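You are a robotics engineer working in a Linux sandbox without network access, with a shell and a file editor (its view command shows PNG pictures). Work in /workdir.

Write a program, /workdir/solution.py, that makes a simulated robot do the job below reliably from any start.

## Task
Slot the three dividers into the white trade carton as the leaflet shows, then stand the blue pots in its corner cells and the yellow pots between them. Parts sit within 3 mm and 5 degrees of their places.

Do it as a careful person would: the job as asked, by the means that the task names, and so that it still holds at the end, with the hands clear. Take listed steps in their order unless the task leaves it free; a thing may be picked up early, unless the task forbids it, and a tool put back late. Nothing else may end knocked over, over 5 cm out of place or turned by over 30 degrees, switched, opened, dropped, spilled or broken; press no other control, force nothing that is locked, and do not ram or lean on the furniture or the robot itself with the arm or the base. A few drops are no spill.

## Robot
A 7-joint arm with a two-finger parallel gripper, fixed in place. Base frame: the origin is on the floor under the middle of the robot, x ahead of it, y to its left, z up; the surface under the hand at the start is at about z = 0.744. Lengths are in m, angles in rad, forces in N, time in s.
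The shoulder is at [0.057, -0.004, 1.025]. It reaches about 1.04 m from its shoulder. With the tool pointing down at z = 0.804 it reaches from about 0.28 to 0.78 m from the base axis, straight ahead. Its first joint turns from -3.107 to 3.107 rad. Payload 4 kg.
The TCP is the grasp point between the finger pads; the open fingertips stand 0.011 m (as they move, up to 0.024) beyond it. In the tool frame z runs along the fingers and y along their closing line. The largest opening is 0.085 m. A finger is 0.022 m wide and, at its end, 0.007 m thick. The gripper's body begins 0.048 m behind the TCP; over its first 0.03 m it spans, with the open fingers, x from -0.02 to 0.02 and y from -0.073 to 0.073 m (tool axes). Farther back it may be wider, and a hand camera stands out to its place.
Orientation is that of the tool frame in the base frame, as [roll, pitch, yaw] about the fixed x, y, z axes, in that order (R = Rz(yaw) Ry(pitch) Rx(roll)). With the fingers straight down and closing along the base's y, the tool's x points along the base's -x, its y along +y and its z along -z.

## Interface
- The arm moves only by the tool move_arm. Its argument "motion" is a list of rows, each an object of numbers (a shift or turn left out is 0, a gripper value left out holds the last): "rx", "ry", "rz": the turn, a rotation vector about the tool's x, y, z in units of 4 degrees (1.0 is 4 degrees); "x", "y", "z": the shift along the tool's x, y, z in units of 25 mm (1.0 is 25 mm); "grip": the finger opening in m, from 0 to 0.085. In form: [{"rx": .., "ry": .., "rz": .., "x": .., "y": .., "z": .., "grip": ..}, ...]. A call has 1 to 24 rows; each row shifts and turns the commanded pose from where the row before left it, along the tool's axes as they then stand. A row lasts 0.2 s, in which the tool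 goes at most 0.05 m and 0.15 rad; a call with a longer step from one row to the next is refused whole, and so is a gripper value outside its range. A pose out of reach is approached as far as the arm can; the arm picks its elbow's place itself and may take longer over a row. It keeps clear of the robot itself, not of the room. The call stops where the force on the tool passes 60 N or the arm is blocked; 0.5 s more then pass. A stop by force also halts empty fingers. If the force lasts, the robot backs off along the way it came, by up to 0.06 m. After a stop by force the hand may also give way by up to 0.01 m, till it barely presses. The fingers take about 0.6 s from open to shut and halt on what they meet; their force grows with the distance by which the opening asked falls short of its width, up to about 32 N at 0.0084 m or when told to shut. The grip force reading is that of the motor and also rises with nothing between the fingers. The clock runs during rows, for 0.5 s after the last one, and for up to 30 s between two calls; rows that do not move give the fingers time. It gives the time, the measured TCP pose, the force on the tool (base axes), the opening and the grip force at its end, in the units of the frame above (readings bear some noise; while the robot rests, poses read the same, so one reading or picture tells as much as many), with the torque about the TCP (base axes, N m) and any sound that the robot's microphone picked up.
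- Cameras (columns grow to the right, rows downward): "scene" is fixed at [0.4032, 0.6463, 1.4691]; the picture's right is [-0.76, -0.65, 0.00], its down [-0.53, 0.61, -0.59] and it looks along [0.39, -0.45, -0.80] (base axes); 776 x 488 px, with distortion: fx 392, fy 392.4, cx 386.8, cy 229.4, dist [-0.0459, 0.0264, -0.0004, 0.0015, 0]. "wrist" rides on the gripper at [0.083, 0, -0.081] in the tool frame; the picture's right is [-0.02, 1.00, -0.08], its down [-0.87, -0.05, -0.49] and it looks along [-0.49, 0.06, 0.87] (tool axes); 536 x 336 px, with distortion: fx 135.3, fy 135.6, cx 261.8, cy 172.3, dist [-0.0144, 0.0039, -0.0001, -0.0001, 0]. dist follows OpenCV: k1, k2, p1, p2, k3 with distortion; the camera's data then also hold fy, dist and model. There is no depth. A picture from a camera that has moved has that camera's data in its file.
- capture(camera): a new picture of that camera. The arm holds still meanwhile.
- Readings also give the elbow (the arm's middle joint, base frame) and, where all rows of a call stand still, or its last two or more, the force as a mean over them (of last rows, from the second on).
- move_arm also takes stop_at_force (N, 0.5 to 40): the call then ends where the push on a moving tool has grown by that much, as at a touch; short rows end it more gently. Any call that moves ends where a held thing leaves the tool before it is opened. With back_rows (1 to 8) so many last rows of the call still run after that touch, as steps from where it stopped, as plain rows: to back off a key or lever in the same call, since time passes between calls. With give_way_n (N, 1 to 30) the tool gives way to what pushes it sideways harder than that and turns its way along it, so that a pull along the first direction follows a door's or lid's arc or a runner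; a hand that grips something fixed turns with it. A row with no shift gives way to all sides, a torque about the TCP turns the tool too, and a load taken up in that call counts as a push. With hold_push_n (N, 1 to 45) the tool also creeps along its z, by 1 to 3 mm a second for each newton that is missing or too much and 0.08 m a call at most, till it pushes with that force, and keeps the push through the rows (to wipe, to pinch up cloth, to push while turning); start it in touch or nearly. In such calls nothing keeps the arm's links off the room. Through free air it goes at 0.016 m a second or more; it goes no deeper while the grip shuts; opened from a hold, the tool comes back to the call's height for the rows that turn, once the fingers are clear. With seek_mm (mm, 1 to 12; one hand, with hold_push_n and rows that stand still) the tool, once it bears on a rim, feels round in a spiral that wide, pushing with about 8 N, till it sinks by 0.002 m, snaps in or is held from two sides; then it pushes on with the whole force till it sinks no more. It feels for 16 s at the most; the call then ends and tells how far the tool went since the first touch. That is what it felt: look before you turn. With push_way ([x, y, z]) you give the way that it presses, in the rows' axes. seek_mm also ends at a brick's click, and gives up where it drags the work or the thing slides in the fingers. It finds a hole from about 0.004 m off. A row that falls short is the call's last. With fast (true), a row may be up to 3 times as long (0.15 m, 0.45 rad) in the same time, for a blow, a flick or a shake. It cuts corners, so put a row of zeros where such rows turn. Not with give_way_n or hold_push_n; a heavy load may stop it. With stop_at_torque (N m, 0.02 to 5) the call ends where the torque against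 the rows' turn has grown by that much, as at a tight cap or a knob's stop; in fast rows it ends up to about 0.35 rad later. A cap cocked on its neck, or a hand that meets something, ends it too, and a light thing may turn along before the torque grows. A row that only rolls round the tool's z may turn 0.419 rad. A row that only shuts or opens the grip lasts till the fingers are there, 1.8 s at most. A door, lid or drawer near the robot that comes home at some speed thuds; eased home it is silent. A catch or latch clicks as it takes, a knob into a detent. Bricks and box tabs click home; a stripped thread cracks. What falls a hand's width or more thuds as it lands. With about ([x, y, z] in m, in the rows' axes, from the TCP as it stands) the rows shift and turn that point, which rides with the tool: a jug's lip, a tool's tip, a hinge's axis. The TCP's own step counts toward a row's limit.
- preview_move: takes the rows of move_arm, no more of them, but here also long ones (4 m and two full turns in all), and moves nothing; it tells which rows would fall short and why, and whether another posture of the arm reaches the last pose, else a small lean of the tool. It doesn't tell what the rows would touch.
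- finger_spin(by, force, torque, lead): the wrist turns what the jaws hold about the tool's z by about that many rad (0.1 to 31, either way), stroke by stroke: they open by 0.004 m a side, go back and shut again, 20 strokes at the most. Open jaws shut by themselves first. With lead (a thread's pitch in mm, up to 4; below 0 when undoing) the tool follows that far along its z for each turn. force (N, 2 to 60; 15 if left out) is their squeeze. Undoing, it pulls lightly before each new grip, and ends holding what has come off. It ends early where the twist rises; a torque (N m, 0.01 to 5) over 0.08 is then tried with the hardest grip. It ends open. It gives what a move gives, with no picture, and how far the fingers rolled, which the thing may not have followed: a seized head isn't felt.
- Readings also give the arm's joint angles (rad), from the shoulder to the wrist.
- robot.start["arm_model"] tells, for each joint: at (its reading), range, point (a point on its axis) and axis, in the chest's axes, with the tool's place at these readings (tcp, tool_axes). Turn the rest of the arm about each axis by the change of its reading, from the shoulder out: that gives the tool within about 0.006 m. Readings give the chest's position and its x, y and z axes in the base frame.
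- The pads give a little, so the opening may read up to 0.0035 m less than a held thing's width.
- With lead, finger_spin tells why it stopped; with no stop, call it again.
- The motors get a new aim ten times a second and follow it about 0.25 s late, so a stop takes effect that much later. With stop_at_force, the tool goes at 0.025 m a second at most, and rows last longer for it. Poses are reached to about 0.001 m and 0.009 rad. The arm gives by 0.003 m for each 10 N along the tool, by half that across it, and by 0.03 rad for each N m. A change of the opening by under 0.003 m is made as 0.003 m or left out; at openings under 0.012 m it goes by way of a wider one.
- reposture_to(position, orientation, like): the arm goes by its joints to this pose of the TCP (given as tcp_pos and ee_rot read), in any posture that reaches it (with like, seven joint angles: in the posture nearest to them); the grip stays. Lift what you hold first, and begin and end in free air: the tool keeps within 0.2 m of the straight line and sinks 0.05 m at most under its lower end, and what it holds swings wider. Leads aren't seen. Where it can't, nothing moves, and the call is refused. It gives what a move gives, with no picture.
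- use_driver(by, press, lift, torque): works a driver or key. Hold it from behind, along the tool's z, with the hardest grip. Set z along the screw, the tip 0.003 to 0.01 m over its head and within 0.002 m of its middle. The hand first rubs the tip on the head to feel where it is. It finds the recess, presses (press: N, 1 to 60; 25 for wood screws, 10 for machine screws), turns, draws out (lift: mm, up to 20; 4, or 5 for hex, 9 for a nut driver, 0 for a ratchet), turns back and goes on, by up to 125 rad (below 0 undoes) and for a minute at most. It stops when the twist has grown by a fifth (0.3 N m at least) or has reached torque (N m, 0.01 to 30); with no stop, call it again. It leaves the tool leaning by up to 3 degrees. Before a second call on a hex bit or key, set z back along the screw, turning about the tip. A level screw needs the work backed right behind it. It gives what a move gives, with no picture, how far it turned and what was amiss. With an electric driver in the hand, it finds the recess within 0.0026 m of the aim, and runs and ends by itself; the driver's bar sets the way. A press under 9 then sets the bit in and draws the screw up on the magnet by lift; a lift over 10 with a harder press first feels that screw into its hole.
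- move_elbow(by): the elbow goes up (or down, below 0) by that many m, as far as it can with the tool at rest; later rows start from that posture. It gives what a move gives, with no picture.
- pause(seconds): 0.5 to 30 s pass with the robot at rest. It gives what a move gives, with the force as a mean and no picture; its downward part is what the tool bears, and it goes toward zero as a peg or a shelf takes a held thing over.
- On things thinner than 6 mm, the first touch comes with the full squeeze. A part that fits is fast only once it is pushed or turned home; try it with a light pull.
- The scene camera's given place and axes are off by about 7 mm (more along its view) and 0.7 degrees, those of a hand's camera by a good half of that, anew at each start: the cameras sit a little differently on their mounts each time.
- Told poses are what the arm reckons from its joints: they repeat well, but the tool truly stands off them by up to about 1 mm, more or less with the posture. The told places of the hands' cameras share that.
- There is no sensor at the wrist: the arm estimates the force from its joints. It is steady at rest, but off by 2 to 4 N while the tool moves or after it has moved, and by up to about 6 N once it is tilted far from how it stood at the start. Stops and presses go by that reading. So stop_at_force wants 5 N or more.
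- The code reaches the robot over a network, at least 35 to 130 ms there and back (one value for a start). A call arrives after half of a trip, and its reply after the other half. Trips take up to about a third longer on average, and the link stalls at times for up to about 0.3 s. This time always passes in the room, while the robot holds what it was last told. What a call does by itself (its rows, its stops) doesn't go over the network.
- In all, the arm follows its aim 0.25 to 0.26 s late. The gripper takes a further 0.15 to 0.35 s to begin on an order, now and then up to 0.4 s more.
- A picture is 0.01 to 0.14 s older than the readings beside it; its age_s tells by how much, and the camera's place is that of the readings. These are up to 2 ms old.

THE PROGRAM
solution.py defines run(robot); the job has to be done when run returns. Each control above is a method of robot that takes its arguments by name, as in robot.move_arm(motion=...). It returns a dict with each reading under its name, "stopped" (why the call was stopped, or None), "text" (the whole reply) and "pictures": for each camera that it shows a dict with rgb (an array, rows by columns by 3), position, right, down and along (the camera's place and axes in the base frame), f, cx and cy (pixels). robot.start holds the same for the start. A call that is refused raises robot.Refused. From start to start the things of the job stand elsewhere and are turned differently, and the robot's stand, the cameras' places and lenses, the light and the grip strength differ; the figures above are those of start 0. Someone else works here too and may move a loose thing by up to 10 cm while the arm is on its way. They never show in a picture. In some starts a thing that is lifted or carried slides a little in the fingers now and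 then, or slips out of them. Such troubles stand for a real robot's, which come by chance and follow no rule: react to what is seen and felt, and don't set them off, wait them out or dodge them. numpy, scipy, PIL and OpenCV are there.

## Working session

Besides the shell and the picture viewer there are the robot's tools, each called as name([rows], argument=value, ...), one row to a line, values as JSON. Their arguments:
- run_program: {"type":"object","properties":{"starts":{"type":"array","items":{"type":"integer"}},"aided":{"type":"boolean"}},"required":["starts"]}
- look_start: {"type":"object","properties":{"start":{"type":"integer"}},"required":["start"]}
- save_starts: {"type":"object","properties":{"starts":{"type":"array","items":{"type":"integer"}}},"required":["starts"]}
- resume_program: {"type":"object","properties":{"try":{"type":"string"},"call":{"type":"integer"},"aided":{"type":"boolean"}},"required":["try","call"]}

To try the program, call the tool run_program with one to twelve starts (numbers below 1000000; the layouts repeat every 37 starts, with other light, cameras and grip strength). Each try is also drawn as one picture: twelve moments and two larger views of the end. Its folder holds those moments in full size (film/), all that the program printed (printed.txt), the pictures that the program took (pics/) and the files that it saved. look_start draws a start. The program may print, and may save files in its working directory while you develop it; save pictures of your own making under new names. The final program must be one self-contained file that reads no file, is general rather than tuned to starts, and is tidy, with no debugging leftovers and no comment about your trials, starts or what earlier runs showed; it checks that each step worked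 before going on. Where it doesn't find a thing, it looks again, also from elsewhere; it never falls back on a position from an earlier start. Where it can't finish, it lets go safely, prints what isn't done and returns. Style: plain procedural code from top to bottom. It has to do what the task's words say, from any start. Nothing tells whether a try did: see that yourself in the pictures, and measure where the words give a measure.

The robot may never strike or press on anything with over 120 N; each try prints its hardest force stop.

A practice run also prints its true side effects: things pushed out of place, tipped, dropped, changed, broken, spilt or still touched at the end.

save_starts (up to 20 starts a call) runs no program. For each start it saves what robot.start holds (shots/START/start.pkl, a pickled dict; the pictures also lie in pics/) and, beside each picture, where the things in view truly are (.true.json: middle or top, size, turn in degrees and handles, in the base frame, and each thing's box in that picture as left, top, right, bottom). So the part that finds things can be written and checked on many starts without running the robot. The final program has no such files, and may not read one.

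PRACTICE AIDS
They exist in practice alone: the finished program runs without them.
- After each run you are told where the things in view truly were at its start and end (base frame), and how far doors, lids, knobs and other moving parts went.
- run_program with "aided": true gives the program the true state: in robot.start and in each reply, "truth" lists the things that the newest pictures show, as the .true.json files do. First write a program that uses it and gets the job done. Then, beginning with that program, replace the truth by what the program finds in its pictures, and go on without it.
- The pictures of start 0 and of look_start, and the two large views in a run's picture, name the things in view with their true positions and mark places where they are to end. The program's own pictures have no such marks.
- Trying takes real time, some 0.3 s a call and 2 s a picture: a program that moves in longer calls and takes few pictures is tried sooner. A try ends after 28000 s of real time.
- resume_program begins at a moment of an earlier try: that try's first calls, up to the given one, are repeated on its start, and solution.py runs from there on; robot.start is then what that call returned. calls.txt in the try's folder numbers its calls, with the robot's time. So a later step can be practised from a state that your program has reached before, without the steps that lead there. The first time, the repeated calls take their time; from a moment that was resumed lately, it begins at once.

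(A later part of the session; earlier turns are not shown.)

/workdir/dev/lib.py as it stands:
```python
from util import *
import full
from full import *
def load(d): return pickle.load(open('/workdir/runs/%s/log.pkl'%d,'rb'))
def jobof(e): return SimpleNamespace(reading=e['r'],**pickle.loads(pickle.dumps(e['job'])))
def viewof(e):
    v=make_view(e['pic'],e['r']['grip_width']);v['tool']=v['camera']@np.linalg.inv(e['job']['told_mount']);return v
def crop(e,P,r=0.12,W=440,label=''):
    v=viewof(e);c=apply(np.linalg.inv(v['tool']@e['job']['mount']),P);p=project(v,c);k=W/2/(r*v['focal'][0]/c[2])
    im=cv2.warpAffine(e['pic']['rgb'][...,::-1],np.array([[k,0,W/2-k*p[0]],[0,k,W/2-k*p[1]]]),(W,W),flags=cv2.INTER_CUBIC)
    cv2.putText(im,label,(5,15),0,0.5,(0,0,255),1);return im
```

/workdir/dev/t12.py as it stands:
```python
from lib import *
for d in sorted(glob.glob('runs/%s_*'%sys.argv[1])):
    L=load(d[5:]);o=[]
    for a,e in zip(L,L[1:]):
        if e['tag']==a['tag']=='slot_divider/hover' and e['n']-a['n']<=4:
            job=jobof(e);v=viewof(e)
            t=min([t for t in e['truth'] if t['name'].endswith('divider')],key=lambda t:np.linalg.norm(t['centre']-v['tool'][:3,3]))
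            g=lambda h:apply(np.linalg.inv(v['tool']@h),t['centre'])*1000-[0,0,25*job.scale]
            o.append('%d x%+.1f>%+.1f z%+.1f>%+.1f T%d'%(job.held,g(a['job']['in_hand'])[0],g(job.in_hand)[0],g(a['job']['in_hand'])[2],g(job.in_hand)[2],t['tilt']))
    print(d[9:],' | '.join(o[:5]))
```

```bash
cd /workdir; python dev/ev.py 011; python dev/t12.py 011;  for d in runs/011_*; do grep 'left over' $d/printed.txt | awk '{printf "%.0f ",$3*1000}'; echo; done
```

```text
011_start11 9: l0.0 s0.3/1d s1.2/1d b0.6 b0.4 b1.3 b1.6 y1.0 y0.3 ['656.0']
      NOTE level -0.0007864605410851442 [-0.6, 2.2, 7.7]
      SETBACK (0,) the divider does not go in
      NOTE level -0.0013576874721186872 [-0.7, 1.8, 8.0]
      SETBACK (0,) the divider does not go in
      NOTE level 0.00011051102601855297 [-3.0, 0.2, 10.0]
      SETBACK (0,) the divider does not go in
011_start12 1: l1.0 ['521.5']
      NOTE level 0.000692603934717817 [-0.2, 0.8, 7.4]
      SETBACK (0,) the divider does not go in
      NOTE level -0.000475619703917587 [-0.1, 1.7, 8.0]
      SETBACK (0,) the divider does not go in
      NOTE level -0.0012763683680801796 [1.6, 1.9, 7.5]
      SETBACK (0,) the divider does not go in
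      NOTE level -0.0005015675651548401 [-0.3, 2.3, 8.3]
      SETBACK (0,) the divider does not go in
      SETBACK (1,) the divider block does not stay in place
      SETBACK (1,) the divider block does not stay in place
      SETBACK (1,) the divider block does not stay in place
      SETBACK (1,) the divider block does not stay in place
      SETBACK (1,) the divider block does not stay in place
      SETBACK (1,) the divider block does not stay in place
      Not done: the first short divider, the second short divider, a yellow pot, a yellow pot, a blue pot, a blue pot, a blue pot, a blu
011_start14 3: l1.4 s1.2/0d s1.2/0d ['389.2']
      SETBACK (2,) the divider stands askew
      SETBACK (2,) the divider stands askew
      SETBACK (2,) the divider stands askew
      SETBACK (2,) the divider stands askew
      SETBACK (2,) the divider stands askew
      SETBACK (2,) the divider stands askew
      Not done: the second short divider, a yellow pot, a yellow pot, a blue pot, a blue pot, a blue pot, a blue pot, the last check of 
011_start15 0:  ['387.6']
      NOTE level 0.0012147544880081154 [0.9, 3.5, 10.0]
      SETBACK (0,) the divider does not go in
      NOTE level -0.0005680761914776456 [-0.1, 1.3, 8.9]
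      SETBACK (0,) the divider does not go in
      NOTE level -0.0006368472185043755 [0.5, 0.8, 9.8]
      SETBACK (0,) the divider does not go in
      NOTE level -0.0012634839688908418 [1.5, 1.3, 8.8]
      SETBACK (0,) the divider does not go in
      NOTE level -0.0010027650801025297 [0.4, 0.7, 10.1]
      SETBACK (0,) the divider does not go in
      NOTE level 0.0001309201228906721 [1.1, -0.5, 7.6]
      SETBACK (0,) the divider does not go in
      Not done: the long divider, the first short divider, the second short divider, a yellow pot, a yellow pot, a blue pot, a blue pot,
011_start16 9: l0.0 s0.5/1d s0.5/0d b1.2 b0.5 b0.8 b1.2 y1.4 y0.7 ['551.5']
      NOTE level -0.0027369496723296145 [2.3, 2.4, 5.7]
      SETBACK (0,) the divider does not go in
011_start19 9: l1.0 s0.7/1d s1.5/1d b0.6 b0.6 b0.9 b0.7 y1.5 y1.5 ['546.5']
      NOTE hover stopped 0.02850164814233299
      SETBACK ([(1, -0.5)],) the part meets something over the carton
      SETBACK ([(1, 0.5)],) a pot is off the middle of its cell
      SETBACK ([(0, -0.5), (0, 0.5), (-1, -0.5), (-1, 0.5), (1, -0.5), (1, 0.5)],) a pot is off the middle of its cell
011_start5 0:  ['379.6']
      NOTE level 0.003059249787573156 [-3.2, 0.9, 13.7]
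      SETBACK (0,) the divider does not go in
      NOTE level 0.0011689529461303026 [-2.9, 0.6, 7.9]
      SETBACK (0,) the divider does not go in
      NOTE level 0.010517492978124664 [-0.3, 1.7, -1.7]
      SETBACK (0,) the divider does not go in
      NOTE level -0.0012501372877308926 [-0.8, 0.5, 8.0]
      SETBACK (0,) the divider does not go in
      NOTE level 0.004598598055083665 [-1.7, 2.5, 11.3]
      SETBACK (0,) the divider does not go in
      NOTE level 0.0008778717668136756 [-2.1, 1.6, 8.4]
      SETBACK (0,) the divider does not go in
      Not done: the long divider, the first short divider, the second short divider, a yellow pot, a yellow pot, a blue pot, a blue pot,
011_start7 9: l1.0 s0.6/0d s1.4/0d b0.5 b0.9 b1.8 b1.1 y1.4 y0.6 ['759.9']
      NOTE level 0.00872714422615831 [-3.8, -0.4, 17.1]
      SETBACK (0,) the divider does not go in
      NOTE level 0.005499827861524518 [-3.0, 0.2, 15.4]
      SETBACK (0,) the divider does not go in
      NOTE level 0.004274852324557541 [-1.8, 1.1, 12.4]
      SETBACK (0,) the divider does not go in
      NOTE level 0.0017111398946859334 [-2.2, -2.5, 12.5]
      SETBACK (2,) the divider does not go in
      SETBACK ([(-1, 0.5)],) a pot is off the middle of its cell
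      SETBACK ([(1, -0.5)],) the part is not in the fingers
      SETBACK ([(1, -0.5)],) the part is not in the fingers
011_start8 0:  ['381.5']
      NOTE level 0.0025613754389775716 [-0.3, -0.7, 10.3]
      SETBACK (0,) the divider does not go in
      NOTE level 0.0021674826903093653 [-0.6, -0.3, 9.8]
      SETBACK (0,) the divider does not go in
      NOTE level 0.0026447090434760356 [-1.3, -0.9, 11.8]
      SETBACK (0,) the divider does not go in
      NOTE level -0.003031483006428157 [-0.4, 1.5, 5.8]
      SETBACK (0,) the divider does not go in
      NOTE level -0.0017404579826540288 [1.3, 2.2, 6.8]
      SETBACK (0,) the divider does not go in
      NOTE level -0.00020228253939986182 [-0.4, 2.2, 8.9]
      SETBACK (0,) the divider does not go in
      Not done: the long divider, the first short divider, the second short divider, a yellow pot, a yellow pot, a blue pot, a blue pot,
011_start9 2: l1.4 s29.3/0d/T55/z8 ['538.0']
      NOTE level 0.0009641558363096491 [-1.3, -0.8, 8.9]
      SETBACK (0,) the divider does not go in
      NOTE level 0.0002410180853395262 [-1.1, -2.2, 9.7]
      SETBACK (0,) the divider does not go in
      NOTE level -0.0015465148831181135 [-1.3, -1.3, 9.0]
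      SETBACK (0,) the divider does not go in
      NOTE level 0.0021867197337728105 [-1.5, -1.2, 11.7]
      SETBACK (0,) the divider does not go in
      SETBACK (1,) the part is not in the fingers
      SETBACK (1,) the carton does not stay in place
      SETBACK (1,) the carton does not stay in place
      SETBACK (1,) the divider is not home
      SETBACK (1,) the part is not in the fingers
      SETBACK (1,) the part is not in the fingers
      Not done: the first short divider, the second short divider, a yellow pot, a yellow pot, a blue pot, a blue pot, a blue pot, a blu
start11 
start12 
start14 
start15 
start16 
start19 
start5 
start7 
start8 
start9 
31 32 46 -2 23 24 -1 -1 -1 -2 -1 -1 
47 46 46 46 -2 
-1 24 24 
32 43 45 45 47 46 
27 -2 23 22 -1 -2 -2 -1 -1 -2 
-3 23 24 -1 -1 -1 -1 -3 -1 0 -0 
48 49 36 43 47 48 
31 31 33 -1 24 39 25 -1 -2 -2 -2 -0 -2 -2 
47 46 46 30 28 31 
32 32 30 36 -1 26 
```

```bash
cd /workdir; ls dev runs | head -100; wc -l dev/p*.py; cat dev/build.sh; cat dev/p1_core.py
```

```text
dev:
build.sh
c.png
ev.py
full.py
geom.py
harness.py
lib.py
m1.png
mont.py
motion0.py
p1_core.py
p2_find.py
p3_move.py
p4_task.py
show.py
t10.py
t11.py
t12.py
t13.py
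t2.py
t3.py
t4.py
t5.py
t6.py
t7.py
t8.py
t9.py
t_cal.py
tab.py
util.py

runs:
002_start1
004_start0
005_start28
006_start8
007_start1
007_start10
007_start17
007_start21
007_start29
007_start3
007_start33
007_start36
007_start6
007_start7
008_start1
008_start33
009_start10
009_start13
009_start19
009_start29
009_start3
009_start36
009_start6
009_start7
010_start13
010_start19
010_start2
010_start29
010_start36
010_start4
010_start6
010_start7
011_start11
011_start12
011_start14
011_start15
011_start16
011_start19
011_start5
011_start7
011_start8
011_start9
  325 dev/p1_core.py
  179 dev/p2_find.py
  192 dev/p3_move.py
  328 dev/p4_task.py
 1024 total
#!/bin/bash
cd /workdir; cat dev/p1_core.py dev/p2_find.py dev/p3_move.py dev/p4_task.py > dev/full.py
if [ "$1" = final ]; then grep -v '# DEV' dev/full.py > solution.py; else cat dev/full.py dev/harness.py $1 > solution.py; fi
python -c "import ast;ast.parse(open('solution.py').read())"
"""Packs the trade carton: three slotted dividers, then two yellow and four blue pots.

Everything is found by fitting edge models of the parts to the hand camera's pictures.
Poses are 4 x 4 matrices, lengths are in m, and sizes are those of a kit of scale 1.
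"""
import functools
import itertools
from types import SimpleNamespace

import cv2
import numpy as np
from scipy.ndimage import gaussian_filter1d
from scipy.spatial.transform import Rotation

CARTON = np.array([0.156, 0.105, 0.056])
BLOCK = np.array([0.1733, 0.106, 0.0193])
CARD = 0.003
RIM = 0.0028
FLOOR = 0.004
CELL = 0.051
RIB = np.array([0.0055, 0.0053, 0.054])
RIB_GAP = 0.004
LENGTHS = (0.1483, 0.0972, 0.0972)
DIVIDER_HEIGHT = 0.05
SLOT_MOUTH = 0.007
GROOVE_PITCH = 0.0385
GROOVE_FLOOR = 0.0075
GROOVE_PLAY = [0.001, 0.0005, 0, 0.02, 0, 0.005]
TRAY_FLOOR = 0.004
POT_RADIUS = 0.0212
POT_HEIGHT = 0.075
POT_COLOURS = {(u, v): "blue" if u else "yellow" for u in (0, -1, 1) for v in (-0.5, 0.5)}
WIDE_OPEN = 0.085
UP = np.array([0.0, 0.0, 1.0])
SHOULDER = np.array([0.06, 0.0, 1.025])
HAND_LENGTH = 0.3095
ARM_REACH = 0.729
NOMINAL_TABLE = 0.744
TRAVEL_HEIGHT = 0.19
PINCH = 0.013
PINCH_DEPTHS = (0.017, 0.012, 0.012)
ARM_JITTER = np.array([0.0004, 0.0004, 0.0004, 0.001, 0.001, 0.001])


# ---------------------------------------------------------------- geometry

def frame(shift=(0, 0, 0), turn=(0, 0, 0)):
    pose = np.eye(4)
    pose[:3, :3] = cv2.Rodrigues(np.array(turn, float))[0]
    pose[:3, 3] = shift
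    return pose


def standing(x, y, z, yaw=0.0):
    return frame((x, y, z), (0, 0, yaw))


def raised(pose, height):
    return frame(UP * height) @ pose


def apply(pose, points):
    return np.asarray(points) @ pose[:3, :3].T + pose[:3, 3]


def scaled(pose, scale):
    return pose @ np.diag([scale, scale, scale, 1.0])


def angle_of(pose):
    return Rotation.from_matrix(pose[:3, :3]).magnitude()


def wrap(angle, lowest=-np.pi, period=2 * np.pi):
    return (angle - lowest) % period + lowest


def fingertip(opening):
    """How far the fingertips stand beyond the TCP."""
    return float(np.interp(opening, [0, 0.025, 0.045, 0.065, 0.085], [0.0243, 0.0237, 0.0215, 0.0175, 0.011]))


# ---------------------------------------------------------------- shapes
# A shape holds solid boxes, which hide what is behind them, and sample points on its edges.
# An edge row is: point, tangent, the normals of its two faces, the widths of those faces, and 1 if it is white.

def box_edges(low, high, step=0.003):
    low, high, axes, rows = np.array(low), np.array(high), np.eye(3), []
    size = high - low
    for along, a, b in ((0, 2, 1), (1, 2, 0), (2, 0, 1)):
        count = max(1, int(round(size[along] / step)) - 1)
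        for side_a, side_b, k in itertools.product((-1, 1), (-1, 1), range(count)):
            point = (low + high + axes[a] * size * side_a + axes[b] * size * side_b) / 2
            point[along] = low[along] + size[along] * (k + 1) / (count + 1)
            rows.append([*point, *axes[along], *axes[a] * side_a, *axes[b] * side_b, size[b], size[a], 0])
    return np.array(rows)


def carton_shape():
    x, y, z = CARTON * [0.5, 0.5, 1]
    outer = box_edges((-x, -y, 0), (x, y, z))
    outer[outer[:, 8] > 0, 12] = CARD
    inner = box_edges((RIM - x, RIM - y, FLOOR), (x - RIM, y - RIM, z))
    inner = inner[inner[:, 8] > 0]
    inner[:, 9:12] *= -1
    inner[:, 12] = CARD
    outer[:, 14] = inner[:, 14] = 1
    boxes, edges = [[(-x, -y, 0), (x, y, FLOOR)]], [outer, inner]
    for end in (-1, 1):
        boxes.append(np.sort([(end * x, -y, 0), (end * (x - CARD), y, z)], axis=0))
        boxes.append(np.sort([(-x, end * y, 0), (x, end * (y - CARD), z)], axis=0))
        for side in (-1, 1):
            rib = np.sort([(end * (x - CARD), side * RIB_GAP / 2, FLOOR),
                           (end * (x - CARD - RIB[0]), side * (RIB_GAP / 2 + RIB[1]), RIB[2])], axis=0)
            boxes.append(rib)
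            top, upright = box_edges(*rib, step=0.001), box_edges(*rib)
            edges += [top[top[:, 8] > 0], upright[upright[:, 5] > 0]]
    return {"boxes": np.array(boxes), "edges": np.vstack(edges)}


def block_shape():
    box = [BLOCK * [-0.5, -0.5, 0], BLOCK * [0.5, 0.5, 1]]
    return {"boxes": np.array([box]), "edges": box_edges(*box)}


def divider_shape(index):
    """The origin is the middle of the lower edge."""
    half = LENGTHS[index] / 2
    box = [(-half, -CARD / 2, 0), (half, CARD / 2, DIVIDER_HEIGHT)]
    edges = box_edges(*box)
    slot = CELL / 2 if index == 0 else 0.0
    slotted = edges[:, 8] > 0 if index == 0 else edges[:, 8] < 0
    edges = edges[~(slotted & (abs(abs(edges[:, 0]) - slot) < SLOT_MOUTH * 0.7))]
    return {"boxes": np.array([box]), "edges": edges}


def pot_shape(eye):
    """The outline of a pot depends on the eye's place, given in the pot's frame."""
    rows = []
    for angle in np.linspace(0, 2 * np.pi, 48, endpoint=False):
        out = np.array([np.cos(angle), np.sin(angle), 0])
        rows.append([*(out * POT_RADIUS + UP * POT_HEIGHT), -out[1], out[0], 0, *UP, *out, 2 * POT_RADIUS, 0.02, 0])
    graze = np.arccos(min(1.0, POT_RADIUS / max(np.hypot(eye[0], eye[1]), 1e-6)))
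    for side, drop in itertools.product((-1, 1) if graze > 0.5 else (), np.arange(0.002, 0.018, 0.003)):
        angle = np.arctan2(eye[1], eye[0]) + side * graze
        out, near, far = (np.array([np.cos(angle + side * d), np.sin(angle + side * d), 0]) for d in (0, -0.78, 0.78))
        rows.append([*(out * POT_RADIUS + UP * (POT_HEIGHT - drop)), *UP, *near, *far, POT_RADIUS, POT_RADIUS, 0])
    corners = [POT_RADIUS * np.array([np.cos(a), np.sin(a), 0]) for a in np.radians([15, 35, 55, 75])]
    return {"boxes": np.array([[-c * 0.99, c * 0.99 + UP * POT_HEIGHT] for c in corners]), "edges": np.array(rows)}


@functools.lru_cache
def gripper_shape(opening):
    """The boxes cover the linkage generously; the edges are those of the two pads."""
    tip, inner = fingertip(opening), opening / 2 - 0.0005
    finger = [[(-0.013, inner, tip - 0.04), (0.013, inner + 0.0095, tip + 0.002)],
              [(-0.016, inner + 0.004, tip - 0.055), (0.016, inner + 0.018, tip - 0.014)],
              [(-0.022, min(inner, 0.006), -0.09), (0.022, inner + 0.018, tip - 0.038)],
              [(-0.017, inner, -0.09), (0.017, inner + 0.036, tip - 0.036)],
              [(-0.017, inner, -0.09), (0.017, 0.075, tip - 0.055)]]
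    boxes = [np.sort(np.array(box) * [1, side, 1], axis=0) for box in finger for side in (-1, 1)]
    edges = []
    for side in (-1, 1):
        pad = box_edges(*np.sort([(-0.011, side * opening / 2, tip - 0.03), (0.011, side * (opening / 2 + 0.0063), tip)], axis=0), step=0.0015)
        ahead, outer, at_tip = pad[:, 0] > 0, abs(pad[:, 1]) > opening / 2 + 0.006, pad[:, 8] > 0
        edges.append(pad[at_tip | (pad[:, 5] > 0) & np.where(ahead, outer & (pad[:, 2] > tip - 0.007), ~outer)])
    return {"boxes": np.array(boxes), "edges": np.vstack(edges)}


SHAPES = {"carton": carton_shape(), "block": block_shape(), 0: divider_shape(0), 1: divider_shape(1), 2: divider_shape(2)}


def hidden(boxes, eye, points):
    """Tells for each point whether a box lies between it and the eye."""
    ray = points - eye
    ray = np.where(abs(ray) < 1e-9, 1e-9, ray)[:, None, :]
    first, second = (boxes[:, 0] + 0.00002 - eye) / ray, (boxes[:, 1] - 0.00002 - eye) / ray
    enter, leave = np.minimum(first, second).max(2), np.maximum(first, second).min(2)
    return ((enter < leave) & (enter < 0.998) & (leave > 0)).any(1)


# ---------------------------------------------------------------- pictures

def make_view(picture, opening):
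    axes = Rotation.from_matrix(np.array([picture["right"], picture["down"], picture["along"]]).T)
    return {"image": np.asarray(picture["rgb"], np.float32),
            "camera": frame(picture["position"], axes.as_rotvec()),
            "focal": np.array([picture["f"], picture.get("fy", picture["f"])]),
            "centre": np.array([picture["cx"], picture["cy"]]),
            "dist": np.array(picture.get("dist", np.zeros(5)), float),
            "opening": opening}


def project(view, points):
    """Pixels of points given in the camera's frame; what lies far outside its cone goes off the picture."""
    depth = np.maximum(points[..., 2], 1e-6)
    x, y = points[..., 0] / depth, points[..., 1] / depth
    r2 = x * x + y * y
    outside = r2 > 1.5 * np.sum((view["centre"] / view["focal"]) ** 2)
    r2 = np.where(outside, 0, r2)
    k1, k2, p1, p2, k3 = view["dist"]
    gain = 1 + r2 * (k1 + r2 * (k2 + r2 * k3))
    bent = np.stack([x * gain + 2 * p1 * x * y + p2 * (r2 + 2 * x * x),
                     y * gain + 2 * p2 * x * y + p1 * (r2 + 2 * y * y)], -1)
    return np.where(outside[..., None], -1000.0, bent * view["focal"] + view["centre"])


def within(view, pixels, margin):
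    rows, columns = view["image"].shape[:2]
    return ((pixels >= margin) & (pixels <= np.array([columns, rows]) - 1 - margin)).all(-1)


def colours(view, pixels):
    return cv2.remap(view["image"], pixels.astype(np.float32), None, cv2.INTER_CUBIC, borderMode=cv2.BORDER_REPLICATE)


def visible_edges(view, parts, name):
    """Points, tangents and outward image normals of the edges of one part that the view shows clearly.

    parts maps the name of everything in the view to its pose in the camera's frame.
    """
    backs = {other: np.linalg.inv(pose) for other, pose in parts.items()}
    shapes = {other: gripper_shape(view["opening"]) if other == "gripper" else
              SHAPES[other] if other in SHAPES else pot_shape(backs[other][:3, 3]) for other in parts}
    edges, pose = shapes[name]["edges"], parts[name]
    sight = backs[name][:3, 3] - edges[:, :3]
    facing = np.stack([np.sum(sight * edges[:, 6:9], 1) > 0, np.sum(sight * edges[:, 9:12], 1) > 0], 1)
    edges, facing = edges[facing.any(1)], facing[facing.any(1)]
    points = apply(pose, edges[:, :3])
    pixels = project(view, points)
    tangent = project(view, apply(pose, edges[:, :3] + 0.001 * edges[:, 3:6])) - pixels
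    density = np.linalg.norm(tangent, axis=1)
    normal = tangent[:, ::-1] * [-1, 1] / (density[:, None] + 1e-9)
    widths = np.stack([np.sum((project(view, apply(pose, edges[:, :3] - edges[:, n:n + 3] * edges[:, w, None])) - pixels) * normal, 1)
                       for n, w in ((9, 12), (6, 13))], 1)
    normal *= -np.sign(np.where(facing[:, 0], widths[:, 0], widths[:, 1]))[:, None]
    crease = facing.all(1)
    keep = within(view, pixels, 4) & (density > 0.15) & (~crease | (abs(widths).min(1) > 2.5))
    for other in parts if name != "gripper" else ():
        keep &= ~hidden(shapes[other]["boxes"], backs[other][:3, 3], apply(backs[other], points))
        for side in (-3, 3) if other != name else ():
            beside = points + np.c_[normal * side / view["focal"] * points[:, 2:], np.zeros(len(points))]
            keep &= ~hidden(shapes[other]["boxes"], backs[other][:3, 3], apply(backs[other], beside * 0.95))
    return {"points": edges[keep, :3], "pixels": pixels[keep], "normal": normal[keep], "crease": crease[keep],
            "weight": np.minimum(density[keep], 1.0), "white": edges[keep, 14] > 0}


TRUST = 3.0
MIX = np.array([[0.58, 0.58, 0.58], [1.4, 0, -1.4], [0.8, -1.6, 0.8]])


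def match_edges(view, model, reach):
    """Looks along each normal for the picture's edge; gives its offset in pixels, its strength and its rise in brightness."""
    offsets = np.arange(-reach - 2, reach + 2.01, 0.5)
    line = model["pixels"][:, None] + offsets[:, None] * model["normal"][:, None]
    tangent = (model["normal"][:, ::-1] * [-1, 1])[:, None]
    profile = sum(colours(view, line + side * tangent) for side in (-1, 0, 1)) / 3
    change = gaussian_filter1d(profile @ MIX.T, 1.2, axis=1, order=1, mode="nearest") * 2
    slope = np.linalg.norm(change, axis=2)
    before, middle, after = slope[:, 3:-5], slope[:, 4:-4], slope[:, 5:-3]
    peaks = np.where((middle >= before) & (middle > after), middle, 0)
    # Beyond a white part's edge the picture should get less blue.
    wrong_way = model["white"][:, None] & (profile[:, 6:-2, 2] > profile[:, 2:-6, 2])
    best = np.argmax(peaks * np.where(wrong_way, 0.1, 1) * np.exp(-(offsets[4:-4] / reach) ** 2), axis=1)
    before, middle, after, strength, rise = (a[np.arange(len(best)), best] for a in (before, middle, after, peaks, change[:, 4:-4, 0]))
    fraction = np.clip(0.5 * (after - before) / np.maximum(2 * middle - before - after, 1e-6), -0.5, 0.5)
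    return offsets[4:-4][best] + 0.5 * fraction, strength, np.tanh(rise / 40)


def fit(views, unknowns, layout, names, reaches=(5, 3, 2, 2)):
    """Adjusts unknowns (name: first guess and its spread) until the named parts' edges lie on the pictures' edges.

    layout(values, k) gives the poses of all parts in the frame of view k's camera.
    "glare" is how many pixels a bright face spills over its edge.
    Returns the values and, for each named part, the share of its edges that were found.
    """
    unknowns = {"glare": (0.0, 0.1), **unknowns}
    keys = list(unknowns)
    guess = np.concatenate([np.atleast_1d(unknowns[key][0]) for key in keys]).astype(float)
    spread = np.concatenate([np.ones(np.size(unknowns[key][0])) * unknowns[key][1] for key in keys])
    cuts = np.cumsum([np.size(unknowns[key][0]) for key in keys])[:-1]

    def unpack(x):
        return dict(zip(keys, np.split(guess + x * spread, cuts)))

    def misfit(x, matches):
        values = unpack(x)
        parts = [layout(values, k) for k in range(len(views))]
        return np.concatenate([np.sum((project(views[k], apply(parts[k][name], m["points"])) - m["found"]) * m["normal"], 1)
                               - values["glare"] * m["rise"] for k, name, m in matches])

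    x = np.zeros(len(guess))
    for reach in reaches:
        matches = []
        for k, view in enumerate(views):
            parts = layout(unpack(x), k)
            for name in (name for name in names if name in parts):
                model = visible_edges(view, parts, name)
                if len(model["points"]):
                    offset, model["strength"], model["rise"] = match_edges(view, model, reach)
                    model["found"] = model["pixels"] + offset[:, None] * model["normal"]
                    matches.append((k, name, model))
        if not matches:
            return unpack(x), {name: 0.0 for name in names}
        trust = TRUST * np.concatenate([m["weight"] * np.where(m["crease"], 0.4, 1) * np.clip(m["strength"] / 15, 0, 1) ** 2
                                for _, _, m in matches])
        error = misfit(x, matches)
        slopes = np.stack([(misfit(x + 0.01 * axis, matches) - error) / 0.01 for axis in np.eye(len(x))], 1)
        step = np.zeros(len(x))
        for width in (1.0, 0.6, 0.4, 0.25, 0.25):
            weight = trust / (1 + ((error + slopes @ step) / (width * reach)) ** 2) ** 1.5
            normal = slopes.T @ (slopes * weight[:, None]) + np.eye(len(x))
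            step = np.linalg.solve(normal, -slopes.T @ (weight * error) - x)
        x += step
    tally = {name: [(0.0, 0.0)] for name in names}
    for match in matches:
        _, name, model = match
        model["error"] = misfit(x, [match])
        tally[name].append((model["weight"] @ ((abs(model["error"]) < 0.8) & (model["strength"] > 5)), model["weight"].sum()))
    fit.last = matches; fit.sd = dict(zip(keys, np.split(np.sqrt(np.diag(np.linalg.inv(normal))) * spread, cuts))); fit.tally = tally  # DEV
    shares = {}
    for name in names:
        found, total = np.array(tally[name]).T
        shares[name] = min(found.sum() / (total.sum() + 5), np.min((found + 3) / (total + 3)) + 0.2)
    return unpack(x), shares
```

```bash
cd /workdir; cat dev/p2_find.py
```

```text
# ---------------------------------------------------------------- finding things

def refine(job, views, poses, spreads, reaches=(6, 4, 3, 2, 2)):
    """Fits the parts named in spreads, which tells how far each may shift and turn in its own axes.

    What is held has its pose in the tool's frame, all else in the base frame.
    Until the job is gauged, the camera's mount and the kit's scale are fitted too.
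    """
    def state(values):
        gauge = values.get("gauge", np.zeros(7))
        moved = {name: pose @ frame(values[name][:3], values[name][3:]) if name in spreads else pose for name, pose in poses.items()}
        return SimpleNamespace(poses=moved, mount=frame(gauge[:3]) @ job.mount @ frame(turn=gauge[3:6]), scale=job.scale + gauge[6])

    def layout(values, k):
        now, jitter = state(values), values["view", k]
        from_tool = np.linalg.inv(now.mount)
        from_base = from_tool @ np.linalg.inv(views[k]["tool"] @ frame(jitter[:3], jitter[3:]))
        parts = {name: (from_tool if name == job.held else from_base) @ scaled(pose, now.scale) for name, pose in now.poses.items()}
        return {"gripper": from_tool, **parts}

    unknowns = {name: (np.zeros(6), np.array(spread)) for name, spread in spreads.items()}
    unknowns.update({("view", k): (np.zeros(6), ARM_JITTER) for k in range(len(views))})
    names = list(spreads)
    if not job.gauged:
        unknowns["gauge"] = (np.zeros(7), np.array([0.004, 0.004, 0.004, 0.007, 0.007, 0.007, 0.03]))
        names.append("gripper")
    values, shares = fit(views, unknowns, layout, names, reaches)
    return SimpleNamespace(shares=shares, **vars(state(values)))


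def sample(job, view, points):
    """Colours at a grid of points in the base frame, and whether the view shows them past the gripper."""
    camera = view["tool"] @ job.mount
    pixels = project(view, apply(np.linalg.inv(camera), points))
    covered = hidden(gripper_shape(view["opening"])["boxes"], job.mount[:3, 3], apply(np.linalg.inv(view["tool"]), points.reshape(-1, 3)))
    return colours(view, pixels), within(view, pixels, 3) & ~covered.reshape(points.shape[:2])


def edge_maps(job, views, grid):
    """For each of 18 directions, how clearly the views show an edge across that direction near each point of the grid."""
    total, count = np.zeros((18, *grid.shape[:2]), np.float32), np.zeros(grid.shape[:2], np.float32)
    for view in views:
        image, shown = sample(job, view, grid)
        image = cv2.GaussianBlur((image @ MIX.T).astype(np.float32), (0, 0), 0.8)
        first, second = np.gradient(image, axis=(0, 1))
        plus, cross = np.sum(first ** 2 - second ** 2, 2), np.sum(2 * first * second, 2)
        power = np.sum(first ** 2 + second ** 2, 2) + 1e-3
        for k in range(18):
            agreement = np.maximum((plus * np.cos(k * np.pi / 9) + cross * np.sin(k * np.pi / 9)) / power, 0) ** 4
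            total[k] += cv2.dilate((agreement * power / (power + 40)).astype(np.float32), np.ones((3, 3))) * shown
        count += shown
    return total / np.maximum(count, 1)


def search(job, views, edges, yaws, around, radius, count):
    """The standing poses near a place at which the given level edges of a part match the views best."""
    step, border = 0.002, 56
    ticks = np.arange(-int(radius / step) - border, int(radius / step) + border + 1) * step
    x, y = np.meshgrid(around[0] + ticks, around[1] + ticks, indexing="ij")
    maps = {z: edge_maps(job, views, np.dstack([x, y, np.full_like(x, job.table + z * job.scale)])) for z in set(edges[:, 2])}
    size = len(ticks) - 2 * border
    scores = np.zeros((len(yaws), size, size), np.float32)
    for score, yaw in zip(scores, yaws):
        corners = np.rint(apply(standing(0, 0, 0, yaw), edges[:, :3]) * job.scale / step).astype(int) + border
        directions = np.rint((np.arctan2(edges[:, 3], -edges[:, 4]) + yaw) * 18 / np.pi).astype(int) % 18
        for (i, j, _), z, direction in zip(corners, edges[:, 2], directions):
            score += maps[z][direction, i:i + size, j:j + size]
    best, poses = scores.max(0), []
    search.scores = []  # DEV
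    for _ in range(count):
        i, j = np.unravel_index(best.argmax(), best.shape)
        search.scores.append(best[i, j] / len(edges))  # DEV
        poses.append(standing(around[0] + ticks[i + border], around[1] + ticks[j + border], job.table, yaws[scores[:, i, j].argmax()]))
        cv2.circle(best, (int(j), int(i)), 15, 0, -1)
    return poses


def top_edges(shape, every):
    return shape["edges"][shape["edges"][:, 8] > 0][::every]


def tint(job, views, pose, points):
    """The median colour at points of a part, scaled to a mean of 1."""
    samples = [sample(job, view, apply(scaled(pose, job.scale), points)[None]) for view in views]
    seen = np.vstack([colour[shown] for colour, shown in samples])
    return np.median(seen / np.maximum(seen.mean(1, keepdims=True), 1), 0) if len(seen) else np.ones(3)


def find_carton(job, views, around, radius):
    """The carton's pose, or None."""
    rim = box_edges(CARTON * [-0.49, -0.49, 0], CARTON * [0.49, 0.49, 1], step=0.008)
    best, best_share = None, 0.55
    for pose in search(job, views, rim[rim[:, 8] > 0], np.radians(np.arange(0, 180, 4)), around, radius, 5):
        if job.carton is not None and pose[:3, 0] @ job.carton[:3, 0] < 0:
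            pose = pose @ standing(0, 0, 0, np.pi)
        result = refine(job, views, packed(job, pose), {"carton": [0.005, 0.005, 0.0005 if job.gauged else 0.01, 0, 0, 0.05]})
        print("  carton?", np.round(pose[:2, 3], 3), result.shares, result.scale)  # DEV
        if result.shares["carton"] > best_share and abs(result.scale - 1) < 0.12:
            best, best_share = result.poses["carton"], result.shares["carton"]
    return best


def fit_carton(job, views):
    """Fits the carton from its last known pose, both as if it had stayed and as if it had been nudged."""
    results = [refine(job, views, packed(job, job.carton), {"carton": [0.003, 0.003, 0, 0, 0, 0.03]}, reaches)
               for reaches in ((3, 2, 2), (8, 5, 3, 2), (14, 10, 6, 3, 2))]
    return max(results, key=lambda result: result.shares["carton"])


def find_block(job, views, around, radius):
    """The pose of the wooden block that holds the dividers, or None."""
    tops = [top_edges(SHAPES[1], 6) + np.r_[0, GROOVE_PITCH * k, GROOVE_FLOOR, np.zeros(12)] for k in (-1, 0, 1)]
    outline = np.vstack([top_edges(SHAPES["block"], 3)] + ([] if job.inside else tops))
    best, best_share = None, 0.66
    for pose in search(job, views, outline, np.radians(np.arange(0, 180, 4)), around, radius, 8):
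        red, _, blue = tint(job, views, pose, outline[:, :3] * [0.7, 0.7, 1])
        if red - blue > 0.12:
            result = refine(job, views, {"block": pose}, {"block": [0.005, 0.005, 0.0005, 0, 0, 0.05]})
            print("  block?", np.round(pose[:2, 3], 3), round(red - blue, 2), round(result.shares["block"], 2))  # DEV
            if result.shares["block"] > best_share:
                best, best_share = result.poses["block"], result.shares["block"]
    return best


def stocked(job, views, block):
    """The poses of the block and of the dividers that belong in its grooves. The long groove is told by its ends."""
    def roughness(pose):
        x, y = np.meshgrid(np.r_[-73:-62:2, 63:74:2] * 0.001, GROOVE_PITCH + np.arange(-6, 7) * 0.001)
        points = apply(scaled(pose, job.scale), np.dstack([x, y, np.full_like(x, BLOCK[2])]))
        patches = [sample(job, view, points) for view in views]
        return np.mean(np.concatenate([[0]] + [abs(np.diff(colour.mean(2), axis=0))[shown[1:] & shown[:-1]] for colour, shown in patches]))

    print("rough", roughness(block), roughness(block @ standing(0, 0, 0, np.pi)))  # DEV
    block = max(block, block @ standing(0, 0, 0, np.pi), key=roughness)
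    return {"block": block, **{index: block @ frame(np.array([0, GROOVE_PITCH * (1 - index), GROOVE_FLOOR]) * job.scale)
                               for index in range(3) if index not in job.inside}}


def pot_colour(job, views, pose):
    lid = [(0.011 * np.cos(a), 0.011 * np.sin(a), POT_HEIGHT) for a in np.arange(8) * np.pi / 4]
    red, green, blue = tint(job, views, pose, lid)
    pot_colour.last = np.round([red, green, blue], 2)  # DEV
    return "blue" if blue - red > 0.25 else "yellow" if min(red, green) - blue > 0.2 else None


def find_pots(job, views, around, radius):
    """Colour and pose of each pot that stands outside the carton."""
    rim = pot_shape(UP)["edges"][::2] + np.r_[0, 0, TRAY_FLOOR, np.zeros(12)]
    pots = []
    for pose in search(job, views, rim, [0.0], around, radius, 16):
        pose = raised(pose, TRAY_FLOOR)
        colour = pot_colour(job, views, pose)
        if colour and not over_carton(job, pose):
            result = refine(job, views, {"pot": pose}, {"pot": [0.004, 0.004, 0.001, 0, 0, 0]}, (4, 3, 2))
            print("  pot?", colour, pot_colour.last, np.round(result.poses["pot"][:3, 3] - UP * job.table, 4), round(result.shares["pot"], 2))  # DEV
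            if result.shares["pot"] > 0.6 and abs(result.poses["pot"][2, 3] - pose[2, 3]) < 0.008:
                pots.append((colour, result.poses["pot"]))
    return pots


def over_carton(job, pose):
    return (abs(apply(np.linalg.inv(job.carton), pose[:3, 3])[:2]) < CARTON[:2] * job.scale / 2).all()


def packed(job, carton):
    """The poses of the carton, of what is in it and of what the hand holds."""
    poses = {"carton": carton, **{name: carton @ pose for name, pose in job.inside.items()}}
    return poses if job.held is None else {**poses, job.held: job.in_hand}


def seat(job, name):
    """Where a divider (named by its number) or a pot (named by its cell) belongs, in the carton's frame."""
    if name in range(3):
        u, v, yaw = (0, 0, 0) if name == 0 else (name - 1.5, 0, np.pi / 2)
    else:
        u, v, yaw = *name, 0
    return standing(*np.array([u * CELL, v * CELL, FLOOR]) * job.scale, yaw)
```

```bash
cd /workdir; cat dev/p3_move.py
```

```text
# ---------------------------------------------------------------- moving

class Setback(Exception):
    """A step did not work out; it may be tried again."""


def hand(yaw, pitch=0.0, roll=0.0):
    """Fingers down; at yaw 0 the camera is on the side of -x."""
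    return standing(0, 0, 0, yaw) @ np.diag([-1.0, 1, -1, 1]) @ frame(turn=(roll, pitch, 0))


def tool_pose(reading):
    return frame(reading["tcp_pos"], Rotation.from_euler("xyz", reading["ee_rot"]).as_rotvec())


def bearing(point):
    return np.arctan2(point[1] - SHOULDER[1], point[0] - SHOULDER[0])


def lean_and_yaw(pose):
    """Splits a tool's turn into a lean and a yaw; the yaw is counted the way round that the last joint can go."""
    axis = np.cross(-UP, pose[:3, 2])
    lean = axis / np.sinc(np.arctan2(np.linalg.norm(axis), -pose[2, 2]) / np.pi)
    upright, ahead = frame(turn=-lean) @ pose, bearing(pose[:3, 3])
    return lean, ahead + wrap(np.arctan2(-upright[1, 0], -upright[0, 0]) - ahead, np.radians(-345))


def wrist_distance(pose):
    return np.linalg.norm(apply(pose, (0, 0, -HAND_LENGTH)) - SHOULDER)


def strain(pose):
    """0 for a pose that is within reach and clear of the last joint's stop; about 1 more for each mm or degree beyond."""
    twist = np.degrees(lean_and_yaw(pose)[1] - bearing(pose[:3, 3]))
    return 1000 * max(0.0, wrist_distance(pose) - ARM_REACH) + max(0.0, twist + 15, -315 - twist)


def reachable(pose):
    """Leans the tool outward about its TCP as far as is needed to reach the pose."""
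    ahead = bearing(pose[:3, 3])
    lean = frame(pose[:3, 3], 0.01 * np.array([np.sin(ahead), -np.cos(ahead), 0])) @ frame(-pose[:3, 3])
    for _ in range(70):
        if wrist_distance(raised(pose, 0.01)) > ARM_REACH:
            pose = lean @ pose
    return pose


def follow(job, path, grip=None, **options):
    """Takes the tool through the poses; tells whether it got to the end."""
    rows = []
    for before, after in zip([tool_pose(job.reading)] + path, path):
        step = np.linalg.inv(before) @ after
        numbers = np.r_[step[:3, 3] / 0.025, Rotation.from_matrix(step[:3, :3]).as_rotvec(degrees=True) / 4]
        rows.append(dict(zip(("x", "y", "z", "rx", "ry", "rz"), numbers.tolist())))
    if grip is not None:
        rows[0]["grip"] = float(grip)
    for first in range(0, len(rows), 24):
        job.reading = job.robot.move_arm(motion=rows[first:first + 24], **options)
        check_hold(job)
        if job.reading["stopped"] or "out of reach" in job.reading["text"]:
            return False
    return True


def move(job, goal, step=0.04, **options):
    """Goes straight to a pose, in rows no longer than step; tells whether it got there."""
    start = tool_pose(job.reading)
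    (lean, yaw), (last_lean, last_yaw) = lean_and_yaw(start), lean_and_yaw(goal)
    shift = goal[:3, 3] - start[:3, 3]
    count = 1 + int(max(np.linalg.norm(shift) / step, (abs(last_yaw - yaw) + np.linalg.norm(last_lean - lean)) / 0.14))
    path = [frame(start[:3, 3] + f * shift, lean + f * (last_lean - lean)) @ hand(yaw + f * (last_yaw - yaw))
            for f in np.arange(1, count + 1) / count]
    return follow(job, path, **options)


def move_freely(job, goal, **options):
    """A move through free air, which has to arrive."""
    for _ in range(3):
        move(job, goal, **options)
        miss = np.linalg.inv(goal) @ tool_pose(job.reading)
        if np.linalg.norm(miss[:3, 3]) < 0.006 and angle_of(miss) < 0.05:
            return
        if job.reading["stopped"] and "left the tool" not in job.reading["stopped"]:
            break
    raise Setback("the arm does not get to its place")


def rise(job):
    here = tool_pose(job.reading)
    if here[2, 3] < job.table + TRAVEL_HEIGHT - 0.01:
        move_freely(job, reachable(raised(here, job.table + TRAVEL_HEIGHT - here[2, 3])), step=0.02)


def travel(job, goal, grip=None):
    """Goes to a pose; unless it lies right above or below, by way of a height that clears everything on the bench."""
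    here = tool_pose(job.reading)
    if np.linalg.norm((goal - here)[:2, 3]) > 0.015 or angle_of(np.linalg.inv(here) @ goal) > 0.3:
        rise(job)
        if goal[2, 3] < job.table + TRAVEL_HEIGHT - 0.01:
            move_freely(job, reachable(raised(goal, job.table + TRAVEL_HEIGHT - goal[2, 3])), grip=grip)
    move_freely(job, reachable(goal), grip=grip)


def set_grip(job, opening):
    job.reading = job.robot.move_arm(motion=[{"grip": float(opening)}])


def check_hold(job):
    if job.held is not None:
        width = CARD if job.held in range(3) else 2 * POT_RADIUS * job.scale
        if not max(0.0012, width - 0.006) < job.reading["grip_width"] < width + 0.003:
            job.held = None
            raise Setback("the part is not in the fingers")


# ---------------------------------------------------------------- looking

def look(job):
    view = make_view(job.robot.capture(camera="wrist")["pictures"]["wrist"], job.reading["grip_width"])
    view["tool"] = view["camera"] @ np.linalg.inv(job.told_mount)
    return view


def look_at(job, place, twist, distance, pitch=0.0, roll=0.0):
    """A view of a place at the height of the carton's rim; twist is the hand's yaw from the arm's bearing, in degrees."""
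    target = frame((place[0], place[1], job.table + CARTON[2])) @ hand(bearing(place) + np.radians(twist), pitch, roll)
    goal = reachable(target @ frame(-job.mount[:3, 3] - distance * np.array([-0.2, 0, 0.98])))
    move_freely(job, goal, grip=WIDE_OPEN if job.held is None else None)
    return look(job)


def survey(job, sweep):
    """Views of the whole bench from high up; each sweep looks from other places."""
    views = []
    here = tool_pose(job.reading)
    move_freely(job, reachable(raised(here, job.table + 0.3 - here[2, 3])))
    for ahead in np.radians([-5, 15, 35]) + (0, 0.15, -0.15)[sweep % 3]:
        spot = SHOULDER[:2] + (0.52, 0.46, 0.56)[sweep % 3] * np.array([np.cos(ahead), np.sin(ahead)])
        move_freely(job, frame((*spot, job.table + 0.3)) @ hand(ahead - 0.3, -0.25), grip=WIDE_OPEN if job.held is None else None)
        views.append(look(job))
    return views


def seek(job, what, find, place):
    """Finds something from two close views of its last known place, or else by a survey of the bench.

    find(views, around, radius) gives its pose, or None.
    """
    rise(job)
    for sweep in range(4):
        if place is not None:
            pose = find([look_at(job, place, -30 - 20 * sweep, 0.24, roll=0.15), look_at(job, place, -120 - 20 * sweep, 0.22)], place, 0.16)
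            if pose is not None and np.linalg.norm(pose[:2, 3] - place[:2]) < 0.06:
                return pose
        if place is None or pose is None:
            pose = find(survey(job, sweep), (0.55, 0.15), 0.55)
        place = None if pose is None else pose[:3, 3]
    raise Setback(f"{what} is not to be seen")


def gauge(job):
    """Finds the carton and looks at it from all round, for the table's height, the kit's scale and the camera's mount."""
    carton = seek(job, "the carton", functools.partial(find_carton, job), None)
    views = [look_at(job, carton[:3, 3], *stance) for stance in
             ((-190, 0.18), (-145, 0.2, 0.3), (-100, 0.16), (-40, 0.2, 0, -0.35), (-30, 0.2, 0, 0.35), (-20, 0.26))]
    result = refine(job, views, {"carton": carton}, {"carton": [0.01, 0.01, 0.01, 0, 0, 0.1]}, (10, 7, 4, 3, 2, 2))
    print("gauge", result.shares, result.scale, result.poses["carton"][:3, 3])  # DEV
    if result.shares["carton"] < 0.65:
        raise Setback("the views of the carton do not agree")
    job.carton, job.mount, job.scale, job.gauged = result.poses["carton"], result.mount, result.scale, True
    job.table = job.carton[2, 3]


def track_carton(job, view, spreads):
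    """Notes where the carton, and what else is named in spreads, is now; gives the shares of their edges that were found."""
    result = fit_carton(job, [view])
    if result.shares["carton"] < 0.6:
        job.carton = seek(job, "the carton", functools.partial(find_carton, job), job.carton[:3, 3])
        raise Setback("the carton does not stay in place")
    if spreads:
        result = refine(job, [view], packed(job, result.poses["carton"]), {"carton": [0.001, 0.001, 0, 0, 0, 0.01], **spreads}, (4, 3, 2, 2))
    print("track", {k: round(float(v), 2) for k, v in result.shares.items()}, np.round((result.poses["carton"] - job.carton)[:2, 3] * 1000, 2))  # DEV
    job.carton = result.poses["carton"]
    for name in spreads:
        if name == job.held:
            print("in hand", np.round(job.in_hand[:3, 3] * 1000, 2), np.round(result.poses[job.held][:3, 3] * 1000, 2))  # DEV
            job.in_hand = result.poses[name]
        else:
            job.inside[name] = np.linalg.inv(job.carton) @ result.poses[name]
    return result.shares
```

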